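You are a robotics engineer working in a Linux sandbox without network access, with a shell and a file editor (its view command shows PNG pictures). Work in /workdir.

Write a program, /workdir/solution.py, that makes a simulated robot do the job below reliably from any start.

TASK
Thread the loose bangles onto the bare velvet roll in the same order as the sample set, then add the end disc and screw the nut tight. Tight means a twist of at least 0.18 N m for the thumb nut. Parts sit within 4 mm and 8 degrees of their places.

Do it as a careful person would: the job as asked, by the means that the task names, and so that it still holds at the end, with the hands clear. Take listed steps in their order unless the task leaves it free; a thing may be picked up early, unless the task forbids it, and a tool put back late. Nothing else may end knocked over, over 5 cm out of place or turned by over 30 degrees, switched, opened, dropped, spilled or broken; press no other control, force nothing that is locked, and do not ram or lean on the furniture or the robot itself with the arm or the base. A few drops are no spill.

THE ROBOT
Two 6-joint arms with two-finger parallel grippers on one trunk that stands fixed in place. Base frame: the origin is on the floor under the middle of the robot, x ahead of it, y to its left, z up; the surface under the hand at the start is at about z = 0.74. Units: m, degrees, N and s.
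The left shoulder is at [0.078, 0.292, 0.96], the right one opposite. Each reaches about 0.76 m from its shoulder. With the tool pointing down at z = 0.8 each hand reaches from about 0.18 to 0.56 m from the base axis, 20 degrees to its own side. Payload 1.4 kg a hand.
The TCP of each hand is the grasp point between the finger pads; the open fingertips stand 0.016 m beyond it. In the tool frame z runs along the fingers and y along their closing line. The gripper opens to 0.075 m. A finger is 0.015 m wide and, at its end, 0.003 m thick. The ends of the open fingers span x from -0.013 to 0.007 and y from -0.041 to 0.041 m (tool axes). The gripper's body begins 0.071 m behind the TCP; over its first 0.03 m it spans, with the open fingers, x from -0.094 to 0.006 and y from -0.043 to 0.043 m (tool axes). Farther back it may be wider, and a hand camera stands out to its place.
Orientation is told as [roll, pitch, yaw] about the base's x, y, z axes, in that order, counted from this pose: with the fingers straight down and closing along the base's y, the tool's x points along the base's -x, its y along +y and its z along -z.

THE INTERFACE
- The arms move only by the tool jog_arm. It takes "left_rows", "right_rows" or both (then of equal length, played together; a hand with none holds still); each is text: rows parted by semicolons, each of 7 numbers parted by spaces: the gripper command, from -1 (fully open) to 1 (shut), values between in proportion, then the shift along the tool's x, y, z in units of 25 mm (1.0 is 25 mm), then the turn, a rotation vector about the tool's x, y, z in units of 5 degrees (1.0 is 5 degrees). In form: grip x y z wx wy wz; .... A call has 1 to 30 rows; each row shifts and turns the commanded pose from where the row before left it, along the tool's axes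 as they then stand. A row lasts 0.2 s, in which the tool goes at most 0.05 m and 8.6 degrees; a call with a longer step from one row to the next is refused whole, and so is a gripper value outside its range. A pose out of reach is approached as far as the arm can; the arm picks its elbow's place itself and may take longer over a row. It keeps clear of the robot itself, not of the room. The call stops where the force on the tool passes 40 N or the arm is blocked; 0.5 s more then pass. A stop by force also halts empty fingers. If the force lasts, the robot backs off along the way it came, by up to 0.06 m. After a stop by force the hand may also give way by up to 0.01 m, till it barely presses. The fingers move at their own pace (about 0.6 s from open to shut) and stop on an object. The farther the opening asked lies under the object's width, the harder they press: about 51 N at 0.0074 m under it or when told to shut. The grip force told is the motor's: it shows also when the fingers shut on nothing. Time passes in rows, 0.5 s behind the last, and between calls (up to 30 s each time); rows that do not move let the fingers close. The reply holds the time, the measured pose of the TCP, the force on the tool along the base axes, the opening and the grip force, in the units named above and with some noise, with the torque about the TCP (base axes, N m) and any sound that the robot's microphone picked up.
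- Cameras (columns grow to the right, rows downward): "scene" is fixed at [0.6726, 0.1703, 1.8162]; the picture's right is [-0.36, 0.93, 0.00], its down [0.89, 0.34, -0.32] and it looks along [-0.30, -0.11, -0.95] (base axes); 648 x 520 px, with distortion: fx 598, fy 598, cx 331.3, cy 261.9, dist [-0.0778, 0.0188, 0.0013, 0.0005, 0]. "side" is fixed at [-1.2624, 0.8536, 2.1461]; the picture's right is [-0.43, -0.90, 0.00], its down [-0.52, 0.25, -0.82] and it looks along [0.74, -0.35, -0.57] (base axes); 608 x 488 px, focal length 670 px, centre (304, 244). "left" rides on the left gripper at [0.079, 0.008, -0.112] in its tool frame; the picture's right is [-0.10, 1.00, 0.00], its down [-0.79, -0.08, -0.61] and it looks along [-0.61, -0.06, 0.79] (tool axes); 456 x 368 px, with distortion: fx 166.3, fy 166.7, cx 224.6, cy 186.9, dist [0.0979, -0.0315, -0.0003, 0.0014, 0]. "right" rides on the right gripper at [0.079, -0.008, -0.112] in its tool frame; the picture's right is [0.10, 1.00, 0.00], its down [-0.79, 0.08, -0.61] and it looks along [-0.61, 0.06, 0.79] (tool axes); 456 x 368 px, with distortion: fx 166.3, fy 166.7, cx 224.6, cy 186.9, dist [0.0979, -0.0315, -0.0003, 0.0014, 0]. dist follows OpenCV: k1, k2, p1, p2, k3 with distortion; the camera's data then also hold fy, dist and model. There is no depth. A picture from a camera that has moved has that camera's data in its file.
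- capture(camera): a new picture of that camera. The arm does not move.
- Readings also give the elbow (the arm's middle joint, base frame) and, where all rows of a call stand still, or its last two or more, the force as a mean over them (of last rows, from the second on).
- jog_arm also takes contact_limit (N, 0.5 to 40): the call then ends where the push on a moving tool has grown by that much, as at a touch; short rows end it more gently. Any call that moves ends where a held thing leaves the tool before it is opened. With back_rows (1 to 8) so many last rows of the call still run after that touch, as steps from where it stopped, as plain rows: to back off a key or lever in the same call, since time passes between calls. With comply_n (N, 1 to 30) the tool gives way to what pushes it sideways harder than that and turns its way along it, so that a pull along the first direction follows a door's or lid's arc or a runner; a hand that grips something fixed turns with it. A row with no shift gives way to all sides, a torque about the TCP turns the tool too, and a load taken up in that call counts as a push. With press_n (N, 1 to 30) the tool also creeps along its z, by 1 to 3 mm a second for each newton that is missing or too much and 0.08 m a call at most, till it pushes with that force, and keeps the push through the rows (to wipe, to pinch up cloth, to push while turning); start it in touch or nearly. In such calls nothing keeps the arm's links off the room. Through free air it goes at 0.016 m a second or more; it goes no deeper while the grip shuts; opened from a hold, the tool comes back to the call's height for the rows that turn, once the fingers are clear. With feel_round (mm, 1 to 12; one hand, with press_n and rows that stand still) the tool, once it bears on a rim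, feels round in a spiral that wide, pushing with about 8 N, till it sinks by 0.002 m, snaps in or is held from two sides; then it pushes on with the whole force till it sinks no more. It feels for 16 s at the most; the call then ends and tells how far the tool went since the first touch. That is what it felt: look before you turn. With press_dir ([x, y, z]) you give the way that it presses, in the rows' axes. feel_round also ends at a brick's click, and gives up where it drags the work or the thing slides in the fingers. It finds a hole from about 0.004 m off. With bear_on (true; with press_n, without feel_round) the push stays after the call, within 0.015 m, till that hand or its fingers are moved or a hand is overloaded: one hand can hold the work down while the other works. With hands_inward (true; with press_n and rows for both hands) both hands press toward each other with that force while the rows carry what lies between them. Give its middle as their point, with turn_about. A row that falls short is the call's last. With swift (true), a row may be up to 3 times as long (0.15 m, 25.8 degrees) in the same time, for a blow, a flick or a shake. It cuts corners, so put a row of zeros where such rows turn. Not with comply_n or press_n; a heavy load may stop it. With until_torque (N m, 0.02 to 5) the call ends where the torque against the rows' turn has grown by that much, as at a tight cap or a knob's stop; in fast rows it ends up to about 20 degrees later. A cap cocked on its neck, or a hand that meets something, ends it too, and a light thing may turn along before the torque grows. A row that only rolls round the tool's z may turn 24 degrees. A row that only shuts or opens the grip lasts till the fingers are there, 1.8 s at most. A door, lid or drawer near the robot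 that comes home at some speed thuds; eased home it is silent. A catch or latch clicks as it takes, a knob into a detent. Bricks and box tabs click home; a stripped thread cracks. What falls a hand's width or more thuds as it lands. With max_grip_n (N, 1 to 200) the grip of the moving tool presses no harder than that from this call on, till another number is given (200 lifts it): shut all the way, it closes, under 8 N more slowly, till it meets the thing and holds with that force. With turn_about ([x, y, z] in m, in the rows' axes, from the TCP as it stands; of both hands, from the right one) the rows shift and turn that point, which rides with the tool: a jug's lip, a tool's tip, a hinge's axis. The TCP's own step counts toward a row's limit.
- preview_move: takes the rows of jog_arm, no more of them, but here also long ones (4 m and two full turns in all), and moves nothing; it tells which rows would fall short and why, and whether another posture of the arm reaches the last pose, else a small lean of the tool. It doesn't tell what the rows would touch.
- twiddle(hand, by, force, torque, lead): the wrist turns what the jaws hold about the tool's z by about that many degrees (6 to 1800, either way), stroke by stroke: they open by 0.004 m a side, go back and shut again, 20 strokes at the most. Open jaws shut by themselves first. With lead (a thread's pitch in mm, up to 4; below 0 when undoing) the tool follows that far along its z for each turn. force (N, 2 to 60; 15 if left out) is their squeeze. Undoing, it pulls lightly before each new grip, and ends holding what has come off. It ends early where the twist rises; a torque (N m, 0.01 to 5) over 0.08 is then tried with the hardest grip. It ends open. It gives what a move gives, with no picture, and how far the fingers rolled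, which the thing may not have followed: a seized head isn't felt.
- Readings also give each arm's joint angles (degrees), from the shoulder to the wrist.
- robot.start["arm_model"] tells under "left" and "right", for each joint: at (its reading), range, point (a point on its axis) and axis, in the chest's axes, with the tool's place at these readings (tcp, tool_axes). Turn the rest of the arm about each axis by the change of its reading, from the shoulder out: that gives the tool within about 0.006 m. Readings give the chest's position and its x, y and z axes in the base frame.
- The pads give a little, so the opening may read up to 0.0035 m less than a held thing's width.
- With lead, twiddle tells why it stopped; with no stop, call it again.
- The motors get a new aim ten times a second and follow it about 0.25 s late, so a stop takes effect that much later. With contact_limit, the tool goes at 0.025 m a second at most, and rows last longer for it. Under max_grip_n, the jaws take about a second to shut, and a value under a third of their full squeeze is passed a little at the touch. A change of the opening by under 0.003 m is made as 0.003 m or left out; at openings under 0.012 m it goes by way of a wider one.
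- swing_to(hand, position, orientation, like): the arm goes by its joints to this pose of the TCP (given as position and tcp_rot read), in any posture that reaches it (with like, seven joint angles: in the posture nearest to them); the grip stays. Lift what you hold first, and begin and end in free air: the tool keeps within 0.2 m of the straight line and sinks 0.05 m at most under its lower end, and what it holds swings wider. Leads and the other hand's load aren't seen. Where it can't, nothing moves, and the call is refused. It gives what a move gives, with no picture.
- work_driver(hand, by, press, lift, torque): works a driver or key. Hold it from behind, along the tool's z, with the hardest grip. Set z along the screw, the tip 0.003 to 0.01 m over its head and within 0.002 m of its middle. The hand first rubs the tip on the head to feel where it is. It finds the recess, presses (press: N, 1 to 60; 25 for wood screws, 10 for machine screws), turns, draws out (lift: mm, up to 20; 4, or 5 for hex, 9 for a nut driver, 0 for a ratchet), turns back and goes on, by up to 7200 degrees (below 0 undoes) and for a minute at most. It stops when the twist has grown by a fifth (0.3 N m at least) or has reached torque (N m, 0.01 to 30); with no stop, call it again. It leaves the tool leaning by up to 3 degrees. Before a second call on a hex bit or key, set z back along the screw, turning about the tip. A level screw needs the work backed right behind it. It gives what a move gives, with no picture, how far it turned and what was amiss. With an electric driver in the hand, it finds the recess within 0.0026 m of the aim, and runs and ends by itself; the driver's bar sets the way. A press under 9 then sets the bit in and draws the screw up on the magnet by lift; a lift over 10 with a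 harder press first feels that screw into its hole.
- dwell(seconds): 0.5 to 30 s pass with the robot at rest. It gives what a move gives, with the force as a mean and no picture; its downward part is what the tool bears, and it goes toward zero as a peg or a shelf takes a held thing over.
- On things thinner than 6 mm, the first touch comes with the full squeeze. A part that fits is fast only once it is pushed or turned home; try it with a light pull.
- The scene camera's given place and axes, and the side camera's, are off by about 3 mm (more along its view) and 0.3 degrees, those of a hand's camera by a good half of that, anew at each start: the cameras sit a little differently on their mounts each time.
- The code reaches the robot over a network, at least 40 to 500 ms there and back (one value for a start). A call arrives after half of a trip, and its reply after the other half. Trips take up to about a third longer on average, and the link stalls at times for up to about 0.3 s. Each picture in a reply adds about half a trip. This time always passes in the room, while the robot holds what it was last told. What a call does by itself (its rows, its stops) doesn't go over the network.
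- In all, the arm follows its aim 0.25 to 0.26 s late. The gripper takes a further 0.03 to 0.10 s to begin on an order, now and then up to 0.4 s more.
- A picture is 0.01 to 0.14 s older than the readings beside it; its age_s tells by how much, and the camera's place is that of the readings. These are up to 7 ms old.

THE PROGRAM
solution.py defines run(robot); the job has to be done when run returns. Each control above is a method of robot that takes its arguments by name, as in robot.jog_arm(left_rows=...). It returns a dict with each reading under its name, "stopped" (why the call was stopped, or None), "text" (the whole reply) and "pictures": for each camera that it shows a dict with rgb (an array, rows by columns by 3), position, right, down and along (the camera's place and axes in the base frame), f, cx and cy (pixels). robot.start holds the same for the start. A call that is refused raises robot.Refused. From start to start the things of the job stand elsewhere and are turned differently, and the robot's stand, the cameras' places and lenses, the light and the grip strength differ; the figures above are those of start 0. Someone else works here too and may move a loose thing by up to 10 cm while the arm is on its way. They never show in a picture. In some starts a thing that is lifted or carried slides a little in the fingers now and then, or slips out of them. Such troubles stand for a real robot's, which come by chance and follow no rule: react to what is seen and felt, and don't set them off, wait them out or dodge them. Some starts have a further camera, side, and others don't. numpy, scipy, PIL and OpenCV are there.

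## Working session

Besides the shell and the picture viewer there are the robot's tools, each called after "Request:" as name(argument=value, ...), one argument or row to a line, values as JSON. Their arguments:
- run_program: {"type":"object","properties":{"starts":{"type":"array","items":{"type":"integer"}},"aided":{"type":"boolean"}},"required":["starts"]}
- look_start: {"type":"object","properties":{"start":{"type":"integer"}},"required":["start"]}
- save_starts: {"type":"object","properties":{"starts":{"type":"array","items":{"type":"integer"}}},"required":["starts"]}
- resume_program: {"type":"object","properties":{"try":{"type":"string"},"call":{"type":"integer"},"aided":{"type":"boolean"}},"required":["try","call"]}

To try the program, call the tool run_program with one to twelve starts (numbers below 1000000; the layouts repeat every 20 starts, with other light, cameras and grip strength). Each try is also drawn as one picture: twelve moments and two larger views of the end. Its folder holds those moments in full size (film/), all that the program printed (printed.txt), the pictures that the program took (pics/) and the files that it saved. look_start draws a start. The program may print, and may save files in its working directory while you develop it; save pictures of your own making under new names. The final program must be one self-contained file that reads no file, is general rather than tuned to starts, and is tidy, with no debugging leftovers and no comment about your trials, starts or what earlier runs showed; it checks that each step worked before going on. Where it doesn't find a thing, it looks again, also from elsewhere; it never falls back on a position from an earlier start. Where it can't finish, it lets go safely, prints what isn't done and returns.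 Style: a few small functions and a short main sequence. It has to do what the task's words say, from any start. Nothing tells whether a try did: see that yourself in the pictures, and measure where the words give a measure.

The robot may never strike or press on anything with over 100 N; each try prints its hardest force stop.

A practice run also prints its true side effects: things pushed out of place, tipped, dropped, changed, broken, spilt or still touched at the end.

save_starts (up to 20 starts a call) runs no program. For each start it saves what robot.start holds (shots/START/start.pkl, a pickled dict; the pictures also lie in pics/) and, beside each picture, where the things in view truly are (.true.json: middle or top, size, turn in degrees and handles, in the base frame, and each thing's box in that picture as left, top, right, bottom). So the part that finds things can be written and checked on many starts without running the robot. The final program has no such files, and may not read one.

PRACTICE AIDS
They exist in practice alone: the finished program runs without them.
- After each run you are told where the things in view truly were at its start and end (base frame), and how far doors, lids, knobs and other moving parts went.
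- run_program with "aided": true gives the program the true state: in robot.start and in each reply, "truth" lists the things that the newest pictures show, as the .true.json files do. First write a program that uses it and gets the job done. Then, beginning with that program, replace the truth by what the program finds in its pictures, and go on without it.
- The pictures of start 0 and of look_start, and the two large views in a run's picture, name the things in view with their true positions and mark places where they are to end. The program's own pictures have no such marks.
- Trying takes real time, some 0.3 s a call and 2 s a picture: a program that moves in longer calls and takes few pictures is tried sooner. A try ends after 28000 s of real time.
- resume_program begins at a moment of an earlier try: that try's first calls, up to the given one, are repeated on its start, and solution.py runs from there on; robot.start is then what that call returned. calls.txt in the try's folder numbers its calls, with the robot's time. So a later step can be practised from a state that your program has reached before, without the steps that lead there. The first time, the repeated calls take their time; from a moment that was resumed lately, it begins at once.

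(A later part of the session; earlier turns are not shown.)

```bash
cd /workdir && cat src/60_job.py
```

```text
# ---------------------------------------------------------------- finding things

TOUR = [(0.27, 0.39, 10), (0.45, 0.39, 75), (0.40, 0.39, -40), (0.47, 0.25, -80),
        (0.36, 0.24, 35), (0.27, 0.20, -10), (0.44, 0.08, -95), (0.27, 0.04, -15)]


def tour(arms):
    """Pictures from all over the table."""
    shots, shift = [], next(arms[0].world.shifts)
    for arm in sorted(arms, key=lambda arm: arm.parked):
        for x, y, yaw in TOUR:
            place = np.array([x + 0.02 * shift, arm.out * (y - 0.04 * abs(shift)), TRAVEL])
            arm.visit(place, tool_axes(arm.out * (yaw + 12 * shift), 0))
            shots.append((arm.picture(), arm))
    return shots


def calibrate(world, shots):
    """Learn the arms' errors from the coloured bangles, which show plainly even in a wrongly placed picture."""
    for view in itertools.starmap(View, shots):
        sights = [sight for sight in loose_parts(view, ["green"]) if sight.kind in HUES and sight.quality > 0.68]
        world.take_in(view, world.match(sights, 0.1))
    world.things.clear()


def map_stands(world, shots):
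    for kind in sorted({"roll", "sample"} - set(world.stands)):
        seen = []
        for view in itertools.starmap(View, shots):
            view.screens = []
            sights = [recognise_stand(view, kind, guess) for guess in stand_guesses(view)]
            seen += [(sight, view) for sight in sights if sight.quality > 0.45]
        if seen:
            support = [sum(b.quality - 0.4 for b, _ in seen if apart(a.centre, b.centre) < 0.015) + a.quality for a, _ in seen]
            sight, view = seen[np.argmax(support)]
            world.stands[kind] = Thing(world, sight)
            world.take_in(view, {world.stands[kind]: sight})


def map_parts(world, shots):
    world.things.clear()
    for view in itertools.starmap(View, shots):
        world.take_in(view, world.match(loose_parts(view), 0.05))
    dbg('map', world)


def survey(arms):
    """Learn the arms' errors, and put the stands and the loose parts on the map."""
    world = arms[0].world
    for _ in range(3):
        shots = tour(arms)
        calibrate(world, shots)
        map_stands(world, shots)
        if len(world.stands) == 2:
            return map_parts(world, shots)
    raise Setback("the roll or the sample set is not in sight")


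def side_views(arms, thing):
    """Poses from which a stand shows from the side, the best first."""
    lean, height, back = dict(sample=(32.0, 0.14, 0.085), roll=(28.0, 0.225, 0.07))[thing.kind]
    options = []
    for arm in arms:
        R = tool_axes(heading(thing.place - arm.chain.shoulder) + YAWS, lean)
        p = thing.place + height * UP - back * unit(R[..., 2] * [1, 1, 0])
        values = merit(arm, p, R, rise=0) - hidden(arm, p, R, thing.place + 0.05 * UP, thing) / 4
        options += [(value, arm, *pose) for value, *pose in zip(values, p, R) if value > -50]
    return [option[1:] for option in sorted(options, key=lambda option: -option[0])]


def find_stand(view, kind):
    """A stand as it shows in this picture; if it has been moved, the map is put right."""
    world = view.arm.world
    thing, other = world.stands[kind], world.stands["roll" if kind == "sample" else "sample"]
    view.screens = [screen for screen in view.screens if (screen[1] != thing.place).any()]
    sight = fit_stand(view, kind, thing.place, world.stack, sway=1)
    if sight.quality < 0.5:
        guesses = [guess for guess in stand_guesses(view) if apart(guess, thing.place) < 0.12 and apart(guess, other.place) > 0.08]
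        sight = max([sight] + [fit_stand(view, kind, guess, world.stack) for guess in guesses], key=lambda sight: sight.quality)
    dbg('stand', view, sight, thing)
    if sight.quality < 0.4:
        raise Setback(f"the {kind} does not show")
    if apart(sight.centre, thing.place) > 0.005:
        thing.put(sight.centre)
    return sight


def side_looks(arms, kind, watcher=None):
    """A stand as it shows from one side after another; a hand that is watching it looks first."""
    for rank in [None] * bool(watcher) + [0, 4, 8, 2, 6, 1]:
        with contextlib.suppress(Setback):
            arm = watcher
            if rank is not None:
                poses = side_views(arms, arms[0].world.stands[kind])
                if not poses:
                    return
                arm, p, R = poses[rank % len(poses)]
                arm.visit(p, R)
            view = arm.look()
            yield view, find_stand(view, kind)


def read_sample(arms):
    """The order of the sample set, once two readings agree."""
    seen = []
    for view, sample in side_looks(arms, "sample"):
        order = read_stack(view, sample)
        dbg('read', view, sample, order)
        if order and order in seen:
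            return order
        seen.append(order)
    raise Setback("the sample set cannot be read")


# ---------------------------------------------------------------- taking and carrying parts

BESIDE = 0.0265  # how far from the roll's axis a fingertip passes its side
SQUEEZE = dict(disc=(0.063, 0.054), nut=(0.034, 0.023))


def inspect(arm, thing, R, least):
    """Hover over a part and look at it and its neighbours; if it shows less well than `least`, it is taken off the map."""
    world = arm.world
    arm.visit(holding(thing.kind, thing.place, thing.axis, R) + HOVER * UP, R)
    view = arm.look()
    own = recognise_tilted(view, thing.kind, thing.place)
    sights = loose_parts(view, known=[own])
    if own.quality > least and apart(own.centre, thing.place) < 0.012 and all(apart(own.centre, s.centre) > 0.035 for s in sights):
        sights.append(own)
    pairs = world.match(sights, 0.05)
    for other, sight in pairs.items():
        if apart(other.place, sight.centre) > 0.01:
            other.put(sight.centre)
    thing.loosen(0.003)
    world.take_in(view, pairs)
    thing.checked = thing in pairs
    dbg('inspect', view, pairs.get(thing), thing)
    if not thing.checked:
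        world.things.remove(thing)
    return thing.checked and pairs[thing].kind == thing.kind


def candidates(world, kind):
    """Parts taken to be of this kind; else those of which the map has more than the set needs."""
    surplus = Counter(thing.kind for thing in world.things) + Counter(world.stack) - Counter(world.parts)
    return ([thing for thing in world.things if thing.kind == kind]
            or [thing for thing in world.things if surplus[thing.kind] and not thing.checked])


def find_part(arms, kind):
    """A part of this kind, seen from close by; where the map has none, the table is searched anew."""
    world = arms[0].world
    for search in (False, True):
        if search:
            map_parts(world, tour(arms))
        for _ in range(6):
            plans = [(*plan_pick(arms, thing), thing) for thing in candidates(world, kind)]
            plans = [plan for plan in plans if plan[0] > -50]
            if not plans:
                break
            _, arm, R, thing = max(plans, key=lambda plan: plan[0] + 10 * min(plan[3].votes[kind], 0.3))
            if inspect(arm, thing, R, 0.35) and thing.kind == kind:
                return thing
    raise Setback(f"no {kind} part is found within reach")


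def pick(arms, thing):
    """Take a part from outside with a light grip, and lift it; returns the arm that holds it."""
    world, kind = thing.world, thing.kind
    value, arm, R = plan_pick(arms, thing)
    if value < -50:
        raise Setback(f"the {kind} part is out of reach")
    tilt = frame(thing.axis).T @ R
    arm.visit(holding(kind, thing.place, thing.axis, R) + HOVER * UP, R)
    for rise, within in ((HEIGHT[kind] + 0.012, 0.005), (0.006, 1), (0, 0.002)):
        R = frame(thing.axis) @ tilt
        arm.settle(holding(kind, thing.place, thing.axis, R) + rise * thing.axis, R, within)
        view = arm.look()
        sight = Sight(kind, *fit(view, SHAPES[kind], thing.place, thing.axis, slack=0.005, sway=1 if kind == "nut" else 5))
        dbg('track', view, sight, thing)
        if sight.quality > 0.33 and apart(sight.centre, thing.place) < 0.008:
            thing.loosen(0.001)
            world.take_in(view, {thing: sight})
        elif rise:
            if thing in world.things and inspect(arm, thing, R, 0.5):
                thing.blocked.append(R[:, 1])
            raise Setback(f"the {kind} part is not where it was")
    dbg('grip', arm, thing)
    p, R = view.tool
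    if np.linalg.norm((p - holding(kind, thing.place, thing.axis, R)) * [0.7, 0.7, 1]) > 0.005:
        thing.blocked.append(R[:, 1])
        raise Setback(f"the hand does not get to the {kind} part")
    arm.held = Held(kind, R.T @ (thing.place - p) * [1, 0, 1], np.degrees(np.arcsin(-R[:, 0] @ thing.axis)))
    arm.grip(*SQUEEZE.get(kind, (0.0655, 0.0618, 0.0582)))
    world.vacated += [thing.place] * (thing in world.things)
    arm.slide(HOVER * UP)
    see_held(arm, arm.look())
    world.things = [other for other in world.things if other is not thing]
    return arm


def held_part(arm, shift=0.0, tip=0.0):
    """Shape, middle and axis of the part in the hand; a bangle gives in the grip."""
    (p, R), (kind, centre, lean) = arm.true(arm.q), arm.held
    shape = SHAPES[kind].squeezed(R[:, 1], min(1, arm.reply["finger_gap"] / 0.062) if kind in BANGLES else 1)
    return shape, p + R @ (centre + shift), R @ tool_axes(0, lean + tip)[2]


def see_held(arm, view):
    """Measure how the part sits in the fingers, and return its middle; the nut is too small to show its tilt."""
    (p, R), kind = arm.true(arm.q), arm.held.kind
    sway, tips = (0.5, [0]) if kind == "nut" else (3, [-15, 0, 15])
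    fits = [fit(view, *held_part(arm), slack=0.003, sway=sway)]
    if fits[0][2] < 0.5:
        shifts = 0.004 * X, -0.004 * X, 0.004 * UP
        fits += [fit(view, *held_part(arm, shift, tip), slack=0.005, sway=3 * sway) for shift in shifts for tip in tips]
    middle, axis, quality = max(fits, key=lambda found: found[2])
    dbg('held', view, Sight(kind, middle, axis, quality), arm)
    if quality < 0.35 or kind in SQUEEZE and view.gap < arm.gap + 0.0017:
        raise Setback(f"the {kind} part is not in the fingers")
    arm.held = Held(kind, R.T @ (middle - p), arm.held.lean if kind == "nut" else np.degrees(np.arcsin(-R[:, 0] @ axis)))
    arm.aside += 0.3 * (arm.held.centre[1] - arm.aside)
    return middle


def let_go(arm):
    arm.grip(OPEN)
    arm.held = None
    arm.follow(arm.column(*arm.true(arm.q)))


def free_spots(world):
    """Clear places on the board, between the roll and the parts that lie on it; nearest to the robot's middle first."""
    roll = world.stands["roll"].place
    ends = [thing.place for thing in world.things + [world.stands["sample"]]] + world.vacated
    spots = np.array([roll + (end - roll) * share for end in ends for share in np.linspace(0.3, 1, 8)])
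    room = np.min([apart(spots, thing.place) - (0.08 if thing.kind in HEIGHT else 0.12)
                   for thing in world.things + list(world.stands.values())], axis=0)
    spots = spots[room > 0] * [1, 1, 0] + BOARD * UP
    return spots[np.argsort(apart(spots, np.array([0.33, 0, 0])))]


def set_down(arm):
    """Lay the part in the hand on a clear place from which it can go onto the roll, or else where it came from."""
    world, kind, lean = arm.world, arm.held.kind, np.clip(arm.held.lean, -20, 36)
    thing = Thing(world, Sight(kind, world.vacated[-1], UP, 0))
    for spot in [*free_spots(world), world.vacated[-1]]:
        thing.put(spot)
        centre = thing.place + (0.002 + 0.03 * np.sin(np.radians(abs(arm.held.lean - lean)))) * UP
        value, yaw = plan_carry(arm, centre, lean)
        if value > -50 and (spot is world.vacated[-1] or plan_pick([arm, arm.other], thing)[0] > -5):
            R = tool_axes(yaw, lean)
            p = centre - R @ arm.held.centre
            dbg('set down', kind, arm.side, centre, lean)
            arm.visit(p + HOVER * UP, R)
            for rise in (0.015, 0.004, 0):
                arm.settle(p + rise * UP, R)
            thing.votes[kind] = 1
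            world.things.append(thing)
            return let_go(arm)
    raise Setback(f"there is no clear place for the {kind} part")


# ---------------------------------------------------------------- putting parts on the roll

def roll_top(view, last):
    """The roll itself, without the loosely seated bangles; where its top is hidden, it keeps its last lean."""
    world = view.arm.world
    last, sway = (last, 0.2) if last else (find_stand(view, "roll"), 1)
    view.screens = [screen for screen in view.screens if (screen[1] != world.stands["roll"].place).any()]
    if world.stack:
        high = (0.166 if "disc" in world.stack else stack_top(world.stack)) - BASE_TOP
        view.screens.append((tube(8, 33, high * 1000), last.centre + (BASE_TOP + high / 2) * last.axis, last.axis))
    shape = stand(*{"disc"} & set(world.stack))
    return Sight("roll", *fit(view, shape, last.centre, last.axis, slack=0.003, sway=sway, plain=False))


def see_across(arm, top, last):
    """The roll, and the part in this hand with its quality, as the other hand sees them; this hand sees the roll's `top` there."""
    view, (p, R) = arm.other.look(), arm.true(arm.q)
    screens, (shape, middle, axis) = view.screens, held_part(arm)
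    tips = [p + R @ [-0.003, side * (arm.reply["finger_gap"] / 2 + 0.003), 0.016] for side in (1, -1)]
    view.screens = screens + [(shape, middle, axis)] + [(FINGER_SHAPE, tip, -R[:, 2]) for tip in tips]
    roll = roll_top(view, last)
    shift = roll.centre + ROLL_TOP * roll.axis - top
    view.screens = screens + [(FINGER_SHAPE, tip + shift, -R[:, 2]) for tip in tips]
    return view, roll, Sight(arm.held.kind, *fit(view, shape, middle + shift, axis, slack=0.004, sway=2))


def sureness(view, point):
    """A camera is sure of a point only across its line of sight."""
    ray = unit(point - view.eye)
    level = unit(np.cross(ray, UP))
    return np.outer(level, level) + 0.03 * (np.eye(3) - 0.9 * np.outer(ray, ray))


def offsets(arm, watched):
    """Again and again: where the part in the hand is from the top of the roll, and whether all cameras agree on it."""
    own = other = None
    while True:
        view = arm.look()
        middle = see_held(arm, view)
        view.screens.append(held_part(arm))
        own = roll_top(view, own)
        top = own.centre + ROLL_TOP * own.axis
        miss, sure = middle - top, not watched
        across = part = None
        if watched:
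            across, other, part = see_across(arm, top, other)
            sure = min(own.quality, other.quality, part.quality) > 0.3
            if sure:
                mine, theirs = sureness(view, top), sureness(across, top)
                miss = np.linalg.solve(mine + theirs, mine @ miss + theirs @ (part.centre - other.centre - ROLL_TOP * other.axis))
        dbg('lower', view, own, miss, middle - top, across, other, part, arm)
        if own.quality < 0.3 or np.hypot(*miss[:2]) > 0.03:
            raise Setback(f"the roll is not under the {arm.held.kind} part")
        yield miss, sure


def centre_over(arm, yaw, height, within):
    """Bring the part in the hand onto the roll's axis, about this high over its top; returns how high it is.

    The other hand watches from the side, except for the nut, which the fingers hide from there.
    """
    kind, centre, lean = arm.held
    R = tool_axes(yaw, lean)
    p = arm.world.stands["roll"].place + (ROLL_TOP + height) * UP - R @ centre
    arm.visit(p + HOVER * UP, R)
    if kind != "nut":
        value, *pose = plan_watch(arm, p, R)
        dbg('watch', value, yaw, heading(pose[1][:, 2]), apart(pose[0], p))
        if value < -50:
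            raise Setback("the other hand cannot watch the roll")
        arm.other.visit(*pose, alone=False)
    for step, (miss, sure) in zip(range(10), offsets(arm, kind != "nut")):
        if abs(arm.held.lean - lean) > 12:
            raise Setback(f"the {kind} part has turned in the fingers")
        misses = np.hypot(*(miss - SHIFT)[:2]) / within, abs(miss[2] - height) / 0.003, angle(held_part(arm)[2], UP) / 4
        if (sure or step > 4) and max(misses) < 1 + step / 10:
            return miss[2]
        (here, axes), R = arm.true(arm.q), tool_axes(yaw, arm.held.lean)
        goal = here + (axes - R) @ arm.held.centre - miss + height * UP + SHIFT
        if step:
            arm.settle(goal, R, 0.0005)
        else:
            arm.settle(goal + 0.008 * UP, R, 0.002)
    raise Setback(f"the {kind} part cannot be centred over the roll")


def fetch(arms, kind):
    """Get a part into a hand that can bring it onto the roll; returns that arm and its yaw there."""
    world = arms[0].world
    roll = world.stands["roll"]
    for _ in range(3):
        caught, world.caught = world.caught, None
        arm = pick(arms, caught or find_part(arms, kind))
        value, yaw = plan_carry(arm, roll.place + (NUT_SET if kind == "nut" else ROLL_TOP) * UP, arm.held.lean, roll, 0.06)
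        if value > -50 and -14 < arm.held.lean < 38:
            return arm, yaw
        set_down(arm)
    raise Setback(f"no hand can bring the {kind} part to the roll")


def put_bangle(arm, yaw):
    """Bring a bangle round the roll's bevel, from where it slides down; any touch would tip it in the fingers."""
    centre_over(arm, yaw, HEIGHT[arm.held.kind] / 2 - 0.0045, 0.0006)
    dbg('sunk', arm, 0)


def put_disc(arm, yaw):
    """Lower the disc over the stud onto the roll."""
    for _ in range(3):
        centre_over(arm, yaw, STUD_TOP - ROLL_TOP + HEIGHT["disc"] / 2 + 0.004, 0.0006)
        sunk = arm.sink(0.024)
        dbg('sunk', arm, sunk)
        if sunk > 0.014:
            return
    raise Setback("the disc does not go over the stud")


def put_nut(arm, yaw):
    """Set the nut on the stud, where it centres itself."""
    above = centre_over(arm, yaw, NUT_SET - ROLL_TOP + 0.005, 0.0007) + ROLL_TOP - NUT_SET
    sunk = arm.sink(above + 0.001)
    dbg('sunk', arm, sunk)


def note_caught(view, sight):
    """Note a part that hangs aslant on the roll, to be taken again."""
    world = view.arm.world
    world.caught = Thing(world, sight)
    world.take_in(view, {world.caught: sight})


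def nudge_down(arms, bangle, roll, wider):
    """Press down the high side of a bangle that hangs on the roll, with a fingertip that follows the bevel without touching it."""
    kind, top = bangle.kind, arms[0].world.stands["roll"].place + ROLL_TOP * UP
    value, arm, R = plan_nudge(arms, top, unit(bangle.axis * [1, 1, 0]))
    dbg('nudge', value, arm.side, angle(R[:, 1], unit(bangle.axis * [1, 1, 0])), angle(R[:, 2], -UP), angle(bangle.axis, UP))
    if value < -50:
        raise Setback("the top of the roll is out of reach")
    high = -R[:, 1] * np.sign(R[:, 1] @ bangle.axis)
    shift = (BESIDE + wider - OPEN / 2) * high - arm.aside * R[:, 1]
    arm.visit(standing(top + shift + HOVER * UP, R), R)
    for rise in (0.012, 0.004):
        view, hanging = arm.look(), bangle.centre - roll.centre
        view.screens.append((SHAPES[kind], top - ROLL_TOP * UP + hanging + 1e-6, bangle.axis))
        roll = roll_top(view, None)
        view.screens = [(stand(), roll.centre, roll.axis)]
        bangle = Sight(kind, *fit(view, SHAPES[kind], roll.centre + hanging, bangle.axis, slack=0.002, sway=3))
        crest = bangle.centre - roll.centre + 0.028 * unit(high - (high @ bangle.axis) * bangle.axis) + 0.45 * HEIGHT[kind] * bangle.axis
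        dbg('crest', view, roll, bangle, crest @ high, crest[2], arm)
        arm.settle(standing(roll.centre + (crest[2] + rise) * roll.axis + shift, R), R, 0.0009, 0.3)
    radii = np.arange(BESIDE, np.clip(crest @ high - 0.0055, 0.005, 0.021), -0.0015)[::-1]
    heights = np.maximum(np.linspace(crest[2] + 0.004, 0.149, len(radii)), np.interp(radii, [0.019, BESIDE], [0.1615, 0.149]))
    gaps = OPEN - 2 * (BESIDE - radii)
    arm.grip(gaps[0] + 0.004, gaps[0])
    dbg('spread', arm, roll, high, 0)
    for arm.gap, depth in zip([*gaps[1:], OPEN], [*-np.diff(heights), 0.011]):
        arm.sink(depth)
        dbg('spread', arm, roll, high, depth)
    let_go(arm)


def bangle_is_on(arms, kind, watcher):
    """Has the bangle come down onto the stack? If it hangs on the roll's top, it is helped down."""
    for tried, wider in enumerate([0, 0.0012, -0.0012] * 2 + [None]):
        for view, roll in itertools.islice(side_looks(arms, "roll", watcher), 3):
            gain, bangle = stack_gain(view, roll, arms[0].world.stack, kind), on_top([(view, roll)], kind)
            dbg('caught', view, roll, bangle, kind, gain)
            if bangle.quality > 0.53 + gain.clip(0) * (0.1 if tried < 2 else 1):
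                break
            if gain > 0.04:
                return True
        else:
            return False
        if wider is None:
            return note_caught(view, bangle)
        watcher = None
        with contextlib.suppress(Setback):
            nudge_down(arms, bangle, roll, wider)
        free_hands(arms)


def disc_is_on(arms, kind, watcher):
    """Does the disc lie on the roll's top?"""
    for view, roll in itertools.islice(side_looks(arms, "roll", watcher), 3):
        disc = on_top([(view, roll)], kind)
        dbg('cap', view, roll, disc)
        if disc.quality > 0.45 and angle(disc.axis, roll.axis) < 8 and (disc.centre - roll.centre) @ roll.axis < 0.171:
            return True


def nut_height(arms, *_):
    """The height at which the nut sits upright on the stud, seen from two sides; None if it does not."""
    nut = arms[0].world.stands["roll"].place + NUT_SET * UP
    _, arm, axes = plan_strokes(arms, nut)
    looks = []
    for R in axes[[-1, 0]]:
        arm.visit(holding("nut", nut, UP, R) + 0.025 * UP, R)
        view = arm.look()
        looks.append((view, find_stand(view, "roll")))
    roll, sight = looks[-1][1], on_top(looks, "nut")
    dbg('cap', view, roll, sight)
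    if sight.quality > 0.5:
        return note_caught(view, sight) if angle(sight.axis, roll.axis) > 12 else (sight.centre - roll.centre) @ roll.axis


def free_hands(arms):
    """After a setback: lay down what a hand still holds, and open it."""
    for arm in arms:
        for _ in range(2):
            with contextlib.suppress(Setback):
                if arm.held:
                    set_down(arm)
        arm.grip(OPEN)
        arm.held = None


def add(arms, kind):
    """Put one part on the roll, and see that it is there."""
    world = arms[0].world
    put, is_on = dict(disc=(put_disc, disc_is_on), nut=(put_nut, nut_height)).get(kind, (put_bangle, bangle_is_on))
    for _ in range(9):
        at_roll, watcher = bool(world.caught), None
        try:
            arm, yaw = fetch(arms, kind)
            at_roll = True
            put(arm, yaw)
            let_go(arm)
            watcher = None if arm.other.parked else arm.other
        except Setback as reason:
            print(f"{reason}; trying again")
            free_hands(arms)
        if at_roll and is_on(arms, kind, watcher):
            world.stack += (kind,)
            return
    raise Setback(f"the {kind} part does not get onto the roll")


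# ---------------------------------------------------------------- screwing the nut tight

class Strokes:
    """The strokes by which one hand turns the nut, and what they have taught about the arm."""

    def __init__(self, arms):
        self.home = arms[0].world.stands["roll"].place
        value, self.arm, self.axes = plan_strokes(arms, self.home + NUT_HOME * UP)
        dbg('strokes', value, self.arm.side, len(self.axes), np.degrees(np.arcsin(-self.axes[0, 2, 0])))
        if value < -50:
            raise Setback("the nut is out of reach")
        self.lags = np.zeros((len(self.axes), 3)) + self.arm.lag[2] * UP  # by how much the aim leads the hand at each step
        self.share = (len(self.axes) - 1) * STEP / 360  # of a full turn, in one stroke
        self.idle, self.free = [], []  # the forces read with an empty hand, and the twists while the nut ran freely

    def places(self):
        """Where the tool stands at each step."""
        view = self.arm.look()
        roll = find_stand(view, "roll")
        nut = roll.centre + (NUT_HOME + 0.002) * roll.axis
        dbg('stroke', view, roll, nut)
        return holding("nut", nut, UP, self.axes) - self.arm.aside * self.axes[..., 1]

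    def rehearse(self):
        """A stroke in the air over the nut, to learn how the hand trails its aim and what the joints' friction feels like."""
        arm, places, self.idle = self.arm, self.places() + 0.016 * UP, []
        arm.settle(places[0], self.axes[0])
        for p, R, lag in zip(places, self.axes, self.lags):
            arm.follow([arm.angles(p + lag, R)])
            here, tool = arm.true(arm.q)
            lag += 0.8 * (p + R @ GRIP - here - tool @ GRIP).clip(-0.008, 0.008)
            self.idle.append(arm.reply["force"])
            dbg('twist', arm, p, R, 0)
        dbg('nut', arm)
        arm.follow(arm.angles(places, self.axes)[::-1])

    def turn(self):
        """One clockwise stroke; has the twist risen well above the free run's?

        The roll stands loose: it is pressed onto the board, and the hand learns to give way where it pushes sideways.
        """
        arm, places = self.arm, self.places()
        arm.settle(places[0], self.axes[0], 0.0015, 0.5)
        press = -0.11 * apart(places[0], arm.chain.shoulder) ** 2 * (UP + 0.2 * unit((places[0] - arm.chain.shoulder) * [1, 1, 0]))
        arm.grip(*SQUEEZE["nut"])
        if arm.reply["finger_gap"] < arm.gap + 0.0017:
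            raise Setback("the nut is not between the fingers")
        twists, rises = [], [0]
        for i, (p, R, lag, idle) in enumerate(zip(places, self.axes, self.lags, self.idle)):
            arm.follow([arm.angles(p + lag + press, R)])
            lag[:2] += 0.0004 * np.subtract(arm.reply["force"], idle)[:2].clip(-3, 3)
            twists.append(arm.reply["torque"][2])
            rises.append(twists[i] - np.median([run[i] for run in self.free[-5:]]) if len(self.free) > 2 else 0)
            dbg('twist', arm, p, R, idle)
            tight = rises[-1] > 0.26 or min(rises[-2:]) > 0.14
            if tight:
                break
        else:
            self.free.append(twists)
        dbg('nut', arm, max(rises))
        arm.follow([arm.angles(p + lag, R)])
        arm.grip(0.05)
        arm.follow(arm.angles(places + 0.004 * UP, self.axes)[i::-1])
        return tight

    def screw_down(self):
        """Turn till the twist has risen in two of the last three strokes."""
        arm, risen = self.arm, []
        arm.visit(holding("nut", arm.world.stands["roll"].place + NUT_SET * UP, UP, self.axes[0]) + 0.025 * UP, self.axes[0])
        arm.grip(0.05)
        for _ in range(0 if self.idle else 3):
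            self.rehearse()
        while sum(risen[-3:]) < 2:
            if len(risen) * self.share > 10:
                raise Setback("the nut does not come tight")
            risen.append(self.turn())
        dbg('tight', self)


def tighten(arms):
    """Turn the nut till it is down on the disc and tight; if it comes off the stud, it is put on again."""
    world, strokes, turns = arms[0].world, None, 0
    for _ in range(5):
        tight = False
        try:
            if not strokes or apart(strokes.home, world.stands["roll"].place) > 0.025:
                strokes = Strokes(arms)
            before = len(strokes.free)
            strokes.screw_down()
            tight = True
        except Setback as reason:
            print(f"{reason}; trying again")
        turns += (len(strokes.free) - before) * strokes.share if strokes else 0
        free_hands(arms)
        if tight and turns > 3:
            return
        if not 2 < turns < 10 and not nut_height(arms):
            world.stack, turns = world.stack[:-1], 0
            add(arms, "nut")
    raise Setback("the nut does not come tight")


# ---------------------------------------------------------------- the job

def start_up(arms):
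    """Lift both hands away from whatever stands before them, and park them."""
    for arm in arms:
        if arm.true(arm.q)[0][2] < TRAVEL - 0.01:
            arm.slide([-0.025, 0, 0.03])
        arm.park()


def run(robot):
    world = World()
    arms = [Arm(robot, side, world) for side in ("left", "right")]
    arms[0].other, arms[1].other = arms[::-1]
    try:
        start_up(arms)
        survey(arms)
        world.parts = read_sample(arms) + ("disc", "nut")
        for kind in world.parts:
            dbg('=====', kind)
            add(arms, kind)
        tighten(arms)
        print("The set is threaded and the nut is tight.")
    except (Setback, robot.Refused) as reason:
        print(f"Not finished: {reason}. On the roll: {', '.join(world.stack) or 'nothing'}; the nut is not tight.")
        free_hands(arms)
    for arm in arms:
        with contextlib.suppress(Setback):
            arm.park()
```

```bash
cd /workdir && cat src/50_arm.py src/40_world.py
```

```text
# ---------------------------------------------------------------- arms

OPEN = 0.075
TRAVEL = 1.0  # height at which the hands pass over everything
LAG = np.array([0.001, -0.0015, -0.006])  # the aim's usual lead over a settled hand: outward, sideways and up
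RUN_UP = np.array([1.5, -2.5, -2.5, 3.0, 0, 0]) * np.array([1, 1, 0.6, 0.3, 0.1, 0, 0])[:, None] ** [1.5, 1, 1, 1, 1, 1]  # degrees, by rows


Held = namedtuple("Held", "kind centre lean")  # a part's middle in the tool's frame, and the lean at which it is level


class Setback(Exception):
    """A step did not work, and may be tried again."""


class Arm:
    """One arm. Joint angles are as the motors read them; places and axes are true ones."""

    def __init__(self, robot, side, world):
        self.robot, self.side, self.world = robot, side, world
        self.out = 1 if side == "left" else -1
        self.slot = np.arange(len(DOUBT)) + len(DOUBT) * (side == "right")
        self.chain = Chain(robot.start["arm_model"][side], np.array(robot.start["chest position"]))
        self.read(robot.start)
        (p, R), (eye, axes) = self.chain.pose(self.q), camera_pose(robot.start["pictures"][side])
        self.mount = R.T @ (eye - p), R.T @ axes
        self.aim, self.gap = self.q, OPEN
        self.lag, self.settled = LAG, 0
        self.held, self.aside = None, 0.0  # `aside`: where along the closing line the camera sees the middle of the grip
        self.other, self.parked = None, False

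    def read(self, reply):
        self.reply = {key[len(self.side) + 1:]: value for key, value in reply.items() if key.startswith(self.side)}
        roll, pitch, yaw = self.reply["tcp_rot"]
        self.q = self.chain.angles(np.array(self.reply["position"]), tool_axes(yaw, -pitch, roll))

    def offsets(self, q, errors):
        reach = (apart(self.chain.pose(q)[0], self.chain.shoulder) - 0.35) / 0.15
        return errors[..., :6] + errors[..., 6:8] @ np.eye(6)[1:3] * reach[..., None]

    def true(self, q, errors=None):
        errors = self.world.state[self.slot] if errors is None else errors
        p, R = self.chain.pose(q + self.offsets(q, errors))
        return p + errors[..., 8:11], R

    def camera(self, q, errors=None):
        errors = self.world.state[self.slot] if errors is None else errors
        p, R = self.true(q, errors)
        return p + apply(R, self.mount[0] + errors[..., 11:14]), R @ self.mount[1] @ turn(errors[..., 14:17])

    def angles(self, p, R):
        errors = self.world.state[self.slot]
        q = self.chain.angles(p - errors[8:11], R)
        return q - self.offsets(np.nan_to_num(q) - errors[:6], errors)

    def picture(self):
        return dict(self.robot.capture(camera=self.side)["pictures"][self.side], gap=self.reply["finger_gap"])

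    def look(self):
        return View(self.picture(), self)

    def send(self, aims, **options):
        """Run through joint aims, in rows short enough for jog_arm; returns why it stopped, if it did."""
        aims = np.vstack([self.aim, np.clip(aims, self.chain.low + 0.2, self.chain.high - 0.2)])
        if np.isnan(aims).any():
            raise Setback("a pose is out of reach")
        counts = (abs(np.diff(aims, axis=0)) @ [1.5, 1.3, 1.2, 1, 1, 1] / 8.2).astype(int) + 1
        aims = np.vstack([self.aim] + [np.linspace(a, b, n + 1)[1:] for a, b, n in zip(aims, aims[1:], counts)])
        p, R = self.chain.pose(aims[:31])
        back = R[:-1].transpose(0, 2, 1)
        rows = np.column_stack([np.full(len(back), 1 - 2 * self.gap / OPEN), apply(back, np.diff(p, axis=0)) / 0.025,
                                Rotation.from_matrix(back @ R[1:]).as_rotvec(degrees=True) / 5])
        text = ";".join(" ".join(f"{value:.5f}" for value in row) for row in rows)
        reply = self.robot.jog_arm(**{self.side + "_rows": text}, **options)
        self.read(reply)
        stopped, done = reply["stopped"], len(rows)
        if not stopped and "out of reach" in reply["text"]:  # the robot has cut its aim short
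            stopped = "it would meet the robot or leave its reach"
            self.renew(self.q)
        self.aim = self.q if stopped else aims[done]
        if stopped and "left the tool" in stopped:  # a light grip is also told as lost; the next picture settles it
            stopped, done = None, np.linalg.norm(aims[:done] - self.q, axis=1).argmin()
        return stopped or (self.send(aims[done + 1:], **options) if done + 1 < len(aims) else None)

    def renew(self, aim):
        """Tell the robot the aim outright, in free air; rows are only steps, and a stop may have shifted them."""
        p, R = self.chain.pose(aim)
        angles = Rotation.from_matrix(R @ tool_axes(0, 0)).as_euler("xyz", degrees=True)
        with contextlib.suppress(self.robot.Refused):
            self.read(self.robot.swing_to(hand=self.side, position=p.tolist(), orientation=angles.tolist(), like=self.reply["joint angles"]))

    def follow(self, aims):
        stopped = self.send(aims)
        if stopped:
            raise Setback(f"the {self.side} arm stopped: {stopped}")

    def settle(self, p, R, within=1.0, level=0.15):
        """Come down onto a pose with a run-up in each joint, so that friction leaves about the same lag as last time.

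        It is done again till the hand is `within` so far of it; a miss in height counts by the share `level`.
        """
        facing = turn(UP, heading(p - self.chain.shoulder))
        for _ in range(6):
            self.follow(self.angles(p + facing @ self.lag, R) + RUN_UP)
            here, axes = self.true(self.q)
            miss = p + R @ GRIP - here - axes @ GRIP
            self.settled += 1
            self.lag = (self.lag + miss @ facing * max(0.3, 0.8 / self.settled ** 0.5)).clip(LAG - 0.009, LAG + 0.009)
            dbg('settle', self, miss)
            if np.linalg.norm(miss * [1, 1, level]) < within:
                break

    def sink(self, depth):
        """Go on straight down from a settled pose; returns how far the hand went."""
        p, R = self.true(self.q)
        self.follow(self.aim - self.angles(p, R) + self.angles(p - np.linspace(0, depth, 7)[1:, None] * UP, R))
        return p[2] - self.true(self.q)[0][2]

    def slide(self, by):
        """Shift the hand along a straight line."""
        p, R = self.true(self.q)
        self.follow(self.angles(p + np.linspace(0, 1, 5)[1:, None] * by, R))

    def grip(self, *gaps):
        """The fingers overshoot a long step, so a gentle grip is made in several."""
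        for self.gap in gaps:
            self.send([self.aim] * 2)

    def column(self, p, R):
        """Joint angles from a pose straight up to the height of travel, leaning outward as far as the reach needs."""
        rise = np.maximum(TRAVEL - p[..., 2], 0)[..., None, None] * np.linspace(0, 1, 7)[:, None]
        tips = turn(np.cross(unit((p - self.chain.shoulder) * [1, 1, 0]), UP)[..., None, :], np.arange(0, 60, 2.5))
        q = self.angles(p[..., None, None, :] + rise[..., None] * UP, (tips @ R[..., None, :, :])[..., None, :, :, :])
        least = np.minimum(self.chain.margin(q), 2.5).argmax(-1)
        return np.take_along_axis(q, least[..., None, None], axis=-2)[..., 0, :]

    def visit(self, p, R, alone=True):
        """Up, across and down to a pose; as a rule once the other arm is out of the way."""
        if alone and not self.other.parked:
            self.other.park()
        self.parked, self.settled, self.lag = False, 0, self.lag.clip(LAG - 0.004, LAG + 0.004)
        here, axes = self.true(self.q)
        if np.linalg.norm(p - here) < 0.02 and Rotation.from_matrix(axes.T @ R).magnitude() < 0.3:
            return self.follow([self.angles(p, R)])
        down = self.column(p, R)[::-1]
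        self.follow(np.vstack([self.column(here, axes)[6 * (here[2] > TRAVEL - 0.015):], down[0]]))
        self.renew(self.aim)
        if p[2] < TRAVEL:
            self.follow(down[1:])

    def park(self):
        rest = self.angles(np.array([0.23, 0.45 * self.out, 1.14]), tool_axes(30 * self.out, 45))
        self.follow(np.vstack([self.column(*self.true(self.q)), rest]))
        self.parked = True


# ---------------------------------------------------------------- planning

GRIP = np.array([0.001, 0, 0.012])  # the point of the tool that goes onto a part's axis
TIPS = np.array([[0.007, 0, 0.016], [-0.009, 0, 0.016]])  # the corners of the fingers' ends
FINGER = [(-0.009, 0.0395, 0.012, 0.004), (0.003, 0.0395, 0.012, 0.004), (-0.02, 0.044, -0.01, 0.009), (0, 0.044, -0.01, 0.008),
          (-0.04, 0.046, -0.03, 0.01), (-0.005, 0.046, -0.035, 0.012), (-0.075, 0.05, -0.06, 0.016),
          (-0.04, 0.05, -0.06, 0.016), (-0.005, 0.05, -0.06, 0.016), (-0.07, 0.02, -0.098, 0.028), (-0.02, 0.02, -0.098, 0.028)]
HAND = np.array([(x, side * y, z, r) for x, y, z, r in FINGER for side in (1, -1)]
                + [(0.04, 0, -0.12, 0.025), (0.085, 0, -0.12, 0.022), (-0.044, 0, -0.166, 0.045)])  # balls that fill the hand
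HOVER = 0.04
STEP = 12  # degrees of the nut's turn between two readings of the twist
YAWS, LEANS = np.arange(-100.0, 101, 10), np.append(np.arange(-20.0, 36, 4), np.arange(36, 70, 6))


def hand_balls(arm, q, errors=None):
    """Centres and radii of balls that fill the hand, the wrist and the forearm at joint angles `q`."""
    q = np.nan_to_num(q)
    p, R = arm.true(q, errors)
    wrist = p + apply(R, arm.chain.wrist)
    elbow, end, read = arm.chain.joints(q)
    links = [wrist + apply(R @ turn(UP, -q[..., 5]), -0.055 * X)] + [wrist - read + end + (elbow - end) * t for t in (0, 0.25, 0.5)]
    centres = [p[..., None, :] + HAND[:, :3] @ np.swapaxes(R, -1, -2), np.stack(links, -2)]
    return np.concatenate(centres, axis=-2), np.append(HAND[:, 3], [0.04, 0.036, 0.032, 0.032])


def beside(points, place, radius, top):
    """Distance from an upright cylinder."""
    return np.maximum(apart(points, place) - radius, points[..., 2] - top)


def from_robot(arm, points):
    """Distance from the robot's platform and from the arm's own base."""
    return np.minimum(np.linalg.norm((abs(points) - PLATFORM).clip(0), axis=-1), beside(points, arm.chain.shoulder, 0.06, 1.02))


def from_stands(world, points, skip):
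    """Distance from the roll, the sample set and its card."""
    gaps = [beside(points, thing.place, 0.056, BOARD + BASE_TOP) + 0.008 for thing in world.stands.values()]
    gaps += [beside(points, thing.place, 0.031, BOARD + 0.193) for thing in world.stands.values() if thing is not skip]
    gaps += [beside(points, world.stands["sample"].place + [-0.062, y, 0], 0.012, BOARD + 0.045) + 0.008 for y in (-0.025, 0, 0.025)]
    return np.min(gaps, axis=0)


def clearance(arm, q, skip=None):
    """Room round the hand at joint angles `q`: to what is fixed or tall, and to the loose parts.

    The robot keeps clear of itself by its readings, so the hand needs room where it is read to be, too.
    The room to both sides of the work is not known, and the arm stays out of it.
    """
    (balls, radii), read = hand_balls(arm, q), hand_balls(arm, q, 0 * DOUBT)[0]
    fixed = [from_robot(arm, balls), from_robot(arm, read) - 0.007, from_stands(arm.world, balls, skip),
             balls[..., 2] - BOARD + (radii < 0.02), np.maximum(0.55, abs(balls[..., :1, 1] + balls[..., 1:2, 1]) / 2 + 0.14) - abs(balls[..., 1])]
    loose = [beside(balls, thing.place, SHAPES[thing.kind].corner[:, 0].max(), thing.place[2] + 0.015)
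             for thing in arm.world.things if thing is not skip]
    return [(np.min(gaps + [balls[..., 0] * 0 + 1], axis=0) - radii).min(-1) for gaps in (fixed, loose)]


def merit(arm, p, R, skip=None, rise=HOVER):
    """How good these poses are, to be reached from straight above; far below zero where they will not do."""
    q = np.concatenate([arm.angles(p, R)[..., None, :], arm.column(p + rise * UP, R)], axis=-2)
    margin = np.minimum(arm.chain.margin(q[..., 0, :]), arm.chain.margin(arm.angles(p + rise * UP, R)))
    fixed, loose = (gaps.min(-1) for gaps in clearance(arm, q, skip))
    value = np.minimum(margin, 12) / 12 + np.minimum(fixed, 0.025) * 100 + np.minimum(loose, 0.008) * 200 - abs(q[..., 0, 5]) / 150
    return value - 100 * ((margin < 2.5) | (arm.chain.margin(q).min(-1) < 1) | (fixed < 0.002))


def hidden(arm, p, R, centre, skip):
    """How much it counts against these poses that the platform or a stand hides a part from the hand's camera."""
    eye, rim = (p + apply(R, arm.mount[0]))[..., None, None, :], centre + 0.028 * circle(6)[:, None]
    rays = rim + (eye - rim) * np.linspace(0.15, 0.95, 20)[:, None]
    share = (np.minimum(from_robot(arm, rays) - 0.005, from_stands(arm.world, rays, skip)) < 0.001).any(-1).mean(-1)
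    return np.interp(share, [0, 0.2, 0.7], [0, 1.5, 30])


def holding(kind, centre, axis, R):
    """Where the tool stands when it holds a part, with the fingertips just off the ground."""
    slope = abs(R[..., 2, 1]) * 0.01
    up = dict(ruby=0.004, nut=0.002).get(kind, -0.0005) + slope - HEIGHT[kind] / 2 - (axis @ R @ (TIPS - GRIP).T).min(-1)
    return centre - apply(R, GRIP) + up[..., None] * axis


def standing(point, R):
    """Where the tool stands when its fingertips are just down to a point's height, on both sides of it."""
    return point - apply(R, [0.003, 0, 0.016]) * [1, 1, 0] - (R[..., 2, :] @ TIPS.T).min(-1)[..., None] * UP


def grasps(arm, kind, centre, axis=UP, skip=None, rise=HOVER, blocked=()):
    """For each lean, the best orientation in which to hold a part at this place, and its merit.

    The fingers close level; above all on a bangle that hangs on the roll, which would else be pressed against it.
    """
    R = frame(axis) @ tool_axes(heading(centre - arm.chain.shoulder) + YAWS, LEANS[:, None])
    p = holding(kind, centre, axis, R)
    value = merit(arm, p, R, skip, rise) - hidden(arm, p, R, centre, skip) - (20 if centre[2] > BOARD + 0.1 else 2) * abs(R[..., 2, 1])
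    value -= sum(25 * (R[..., 1] @ line) ** 8 for line in blocked)
    return R[np.arange(len(R)), value.argmax(1)], value.max(1)


def plan_pick(arms, thing):
    """Merit, arm and orientation for taking a part; if at all possible such that this hand can put it on the roll."""
    kind, roll, options = thing.kind, thing.world.stands["roll"], []
    for arm in arms:
        R, here = grasps(arm, kind, thing.place, thing.axis, roll if thing.place[2] > BOARD + 0.1 else thing, blocked=thing.blocked)
        there = grasps(arm, kind, roll.place + (STUD_TOP - 0.04 * (kind in BANGLES)) * UP, UP, roll, 0.05)[1]
        value = here + np.where((there > -50) & (abs(LEANS - 12) <= 20), there, -20) - abs(LEANS - 16) / 20 - (LEANS - 32).clip(0) / 4
        options.append((value.max(), arm, R[value.argmax()]))
    return max(options, key=lambda option: option[0])


def plan_carry(arm, centre, lean, skip=None, rise=HOVER):
    """Merit and yaw for holding the part in the hand at this place."""
    yaws = heading(centre - arm.chain.shoulder) + YAWS
    R = tool_axes(yaws, lean)
    p = centre - apply(R, arm.held.centre)
    value = merit(arm, p, R, skip, rise) - hidden(arm, p, R, centre, skip)
    return value.max(), yaws[value.argmax()]


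def plan_watch(arm, p, R):
    """Merit and pose for the other hand, to see the top of the roll across this hand's line of sight.

    Its wide-angle camera sees finest what is near and well to the side of the picture.
    """
    other, roll = arm.other, arm.world.stands["roll"]
    top, swerves = roll.place + ROLL_TOP * UP, np.arange(-36, 37, 12)
    swerve, aside, far, lean = (grid.ravel() for grid in np.meshgrid(
        np.append(swerves, swerves + 180), [-50, -38, 0, 38, 50], np.arange(0.17, 0.34, 0.02), [12, 28]))
    ray, axes = apply(turn(UP, heading(R[:, 1]) + swerve), X), tool_axes(heading(R[:, 1]) + swerve + aside, lean)
    eye = apply(axes, other.mount[0])
    places = top + 0.06 * UP - far[:, None] * ray - eye * [1, 1, 0]
    keep = other.chain.margin(other.angles(places, axes)) > 2.5
    if not keep.any():
        return -100, p, R
    places, axes, ray, sight = places[keep], axes[keep], ray[keep], (top - places - eye)[keep]
    q = other.angles(places, axes)
    mine, radii = hand_balls(arm, arm.angles(p + np.array([0, 0.025, 0.05])[:, None] * UP, R))
    theirs = hand_balls(other, q + (other.q - q) * np.array([0, 0.2, 0.45])[:, None, None])[0][..., None, None, :]
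    gap = (np.linalg.norm(theirs - mine, axis=-1) - radii - radii[:, None, None]).min((0, -1, -2, -3))
    local = apply(np.swapaxes(axes @ other.mount[1], 1, 2), np.array([sight + way * 0.03 * R[:, 0] * [1, 1, 0] for way in (1, -1)]))
    ends = local[..., :2] / local[..., 2:]
    behind = top + sight[:, None] * np.linspace(0.2, 1.5, 10)[:, None]
    value = merit(other, places, axes, rise=0) + 4 * np.log2(np.linalg.norm(ends[0] - ends[1], axis=1) / np.linalg.norm(R[:2, 0]) / 0.2)
    value += 8 * abs(ray @ R[:, 1]) + 60 * np.minimum(gap, 0.05) - 100 * ((gap < 0.03) | (abs(ends[..., 0]).max(0) > 1.17))
    value -= 2 * (from_stands(arm.world, behind, roll) < 0.02).any(1) + hidden(other, places, axes, top - 0.1 * UP, roll) / 4
    return value.max(), places[value.argmax()], axes[value.argmax()]


def plan_nudge(arms, top, way):
    """Merit, arm and orientation for lowering the fingertips beside the roll's top, with the closing line about this way."""
    options = []
    for arm in arms:
        R = tool_axes(heading(top - arm.chain.shoulder) + YAWS, LEANS[abs(LEANS - 20) <= 12][:, None]).reshape(-1, 3, 3)
        value = merit(arm, standing(top - 0.012 * UP, R), R, arm.world.stands["roll"]) + 10 * abs(R[..., 1] @ way) - 3 * R[:, 2, 2]
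        options.append((value.max(), arm, R[value.argmax()]))
    return max(options, key=lambda option: option[0])


def plan_strokes(arms, nut):
    """Arm and orientations, in clockwise steps, of a wide stroke round the nut."""
    options = []
    for arm in arms:
        for lean in LEANS[abs(LEANS - 16) <= 16]:
            R = tool_axes(heading(nut - arm.chain.shoulder) + np.arange(96, -97, -STEP), lean)
            value = merit(arm, holding("nut", nut, UP, R), R, arm.world.stands["roll"], 0.01)
            options += [(count + value[first:first + count].min() - lean / 8, arm, R[first:first + count])
                        for count in range(4, 11) for first in range(len(R) - count + 1)]
    return max(options, key=lambda option: option[0])


# ---------------------------------------------------------------- map and self-calibration

# How far an arm's readings may be off: six joint offsets, two sags, the mount, the camera's place and turn.
DOUBT = np.array([0.5, 1, 1, 3.5, 2, 3.5, 0.5, 0.4] + [0.01] * 3 + [0.002] * 3 + [0.2] * 3)
PLAY = np.array([0.06, 0.06, 0.06, 0.1, 0.1, 0.1])  # degrees of backlash


class Thing:
    """A part or a stand on the map; its place is kept in the world's filter."""

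    def __init__(self, world, sight):
        self.world, self.slot = world, len(world.state) + np.arange(3)
        self.votes, self.checked = Counter({sight.kind: 0}), False
        self.blocked = []  # closing lines along which the fingers did not get down beside it
        world.state, world.cover = np.append(world.state, sight.centre), np.pad(world.cover, (0, 3))
        self.put(sight.centre)

    @property
    def kind(self):
        return self.votes.most_common(1)[0][0]

    @property
    def place(self):
        return self.world.state[self.slot]

    @property
    def axis(self):
        return unit(self.tilts) if angle(unit(self.tilts), UP) > 5 else UP

    def put(self, place):
        """Forget where it was: it lies about here, on the board or the table, or hangs on the roll."""
        loose = self.kind in HEIGHT
        cover = self.world.cover
        cover[self.slot] = cover[:, self.slot] = 0
        cover[self.slot, self.slot] = np.square([0.05, 0.05, 0.007 if loose else 0.0005])
        low = BOARD + (HEIGHT[self.kind] / 2 - 0.002 if loose else 0)
        self.world.state[self.slot] = [*place[:2], place[2] if loose and place[2] > BOARD + 0.1 else low]
        self.tilts = 1e-6 * UP  # weighted sum of the axes seen

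    def loosen(self, by):
        """Let the next pictures count for more than the earlier ones."""
        self.world.cover[self.slot, self.slot] += by ** 2
        self.tilts = unit(self.tilts) * 0.1


class World:
    """One Kalman filter for both arms' errors and the places of all things seen."""

    def __init__(self):
        self.state, self.cover = np.zeros(2 * len(DOUBT)), np.diag(np.tile(DOUBT, 2) ** 2)
        self.things, self.stands, self.vacated = [], {}, []
        self.stack, self.parts = (), ()  # the parts on the roll, and all that belong there
        self.caught = None  # a part that hangs aslant on the roll
        self.shifts = itertools.cycle([0, 1, -1])  # each tour of the table looks from other places

    def screens(self):
        return [(stand(*(self.stack if kind == "roll" else FULL)), thing.place, UP) for kind, thing in self.stands.items()]

    def match(self, sights, reach):
        """Pair sights with the things on the map; what is not on it yet is added."""
        pairs = {}
        for sight in sights:
            def distance(thing):
                return apart(thing.place, sight.centre) * (1 if thing.kind == sight.kind else reach / 0.035)

            thing = min(self.things, key=distance, default=None)
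            if thing is None or distance(thing) > reach:
                thing = Thing(self, sight)
                self.things.append(thing)
            pairs.setdefault(thing, sight)
        return pairs

    def take_in(self, view, pairs):
        """Learn from what one picture shows; the nearer a thing, the more its kind and tilt count."""
        points = []
        for thing, sight in pairs.items():
            weight = (sight.quality * 0.3 / np.linalg.norm(sight.centre - view.eye)) ** 3
            thing.votes[sight.kind] += weight
            for height in [0.0, ROLL_TOP] if sight.kind == "roll" else [0.0]:
                points.append((thing, height, view.axes.T @ (sight.centre + height * sight.axis - view.eye)))
            if sight.kind == thing.kind:
                thing.tilts = thing.tilts + weight * sight.axis
        if points:
            self.update(view.arm, view.q, points)

    def update(self, arm, q, sights):
        """Take in points seen from joint angles `q`: (thing, height above its place, point in the camera's frame)."""
        state = self.state
        self.cover[arm.slot[:6], arm.slot[:6]] += 0.02 ** 2  # the offsets change a little with the posture
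        for _ in range(3):
            trials = state[arm.slot] + np.vstack([0 * DOUBT, np.diag(DOUBT * 1e-3)])
            eyes, axes = arm.camera(q, trials)
            H, miss = np.zeros((len(sights), 3, len(state))), np.zeros((len(sights), 3))
            noise = np.zeros((len(sights), 3, len(sights), 3))
            for i, (thing, height, point) in enumerate(sights):
                expected = apply(axes.transpose(0, 2, 1), state[thing.slot] + height * UP - eyes)
                H[i][:, arm.slot] = (expected[1:] - expected[0]).T / (DOUBT * 1e-3)
                H[i][:, thing.slot], miss[i] = axes[0].T, point - expected[0]
                far, depth = np.linalg.norm(point), dict(nut=0.04, pearl=0.025, ruby=0.02, sample=0.03).get(thing.kind, 0.01)
                own = (0.0003 ** 2 + (0.002 * far) ** 2) * np.eye(3) + depth ** 2 * (1 + (far / 0.25) ** 2) * np.outer(point, point)
                noise[i, :, i] = own * max(1, miss[i] @ np.linalg.solve(own, miss[i]) / 9 if state is not self.state else 1)
            H, noise = H.reshape(-1, len(state)), noise.reshape(miss.size, -1)
            play = H[:, arm.slot[:6]] * PLAY
            gain = np.linalg.solve(H @ self.cover @ H.T + noise + play @ play.T, H @ self.cover).T
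            state = self.state + gain @ (miss.ravel() + H @ (state - self.state))
        self.state, self.cover = state, self.cover - gain @ H @ self.cover
        self.cover = (self.cover + self.cover.T) / 2
```

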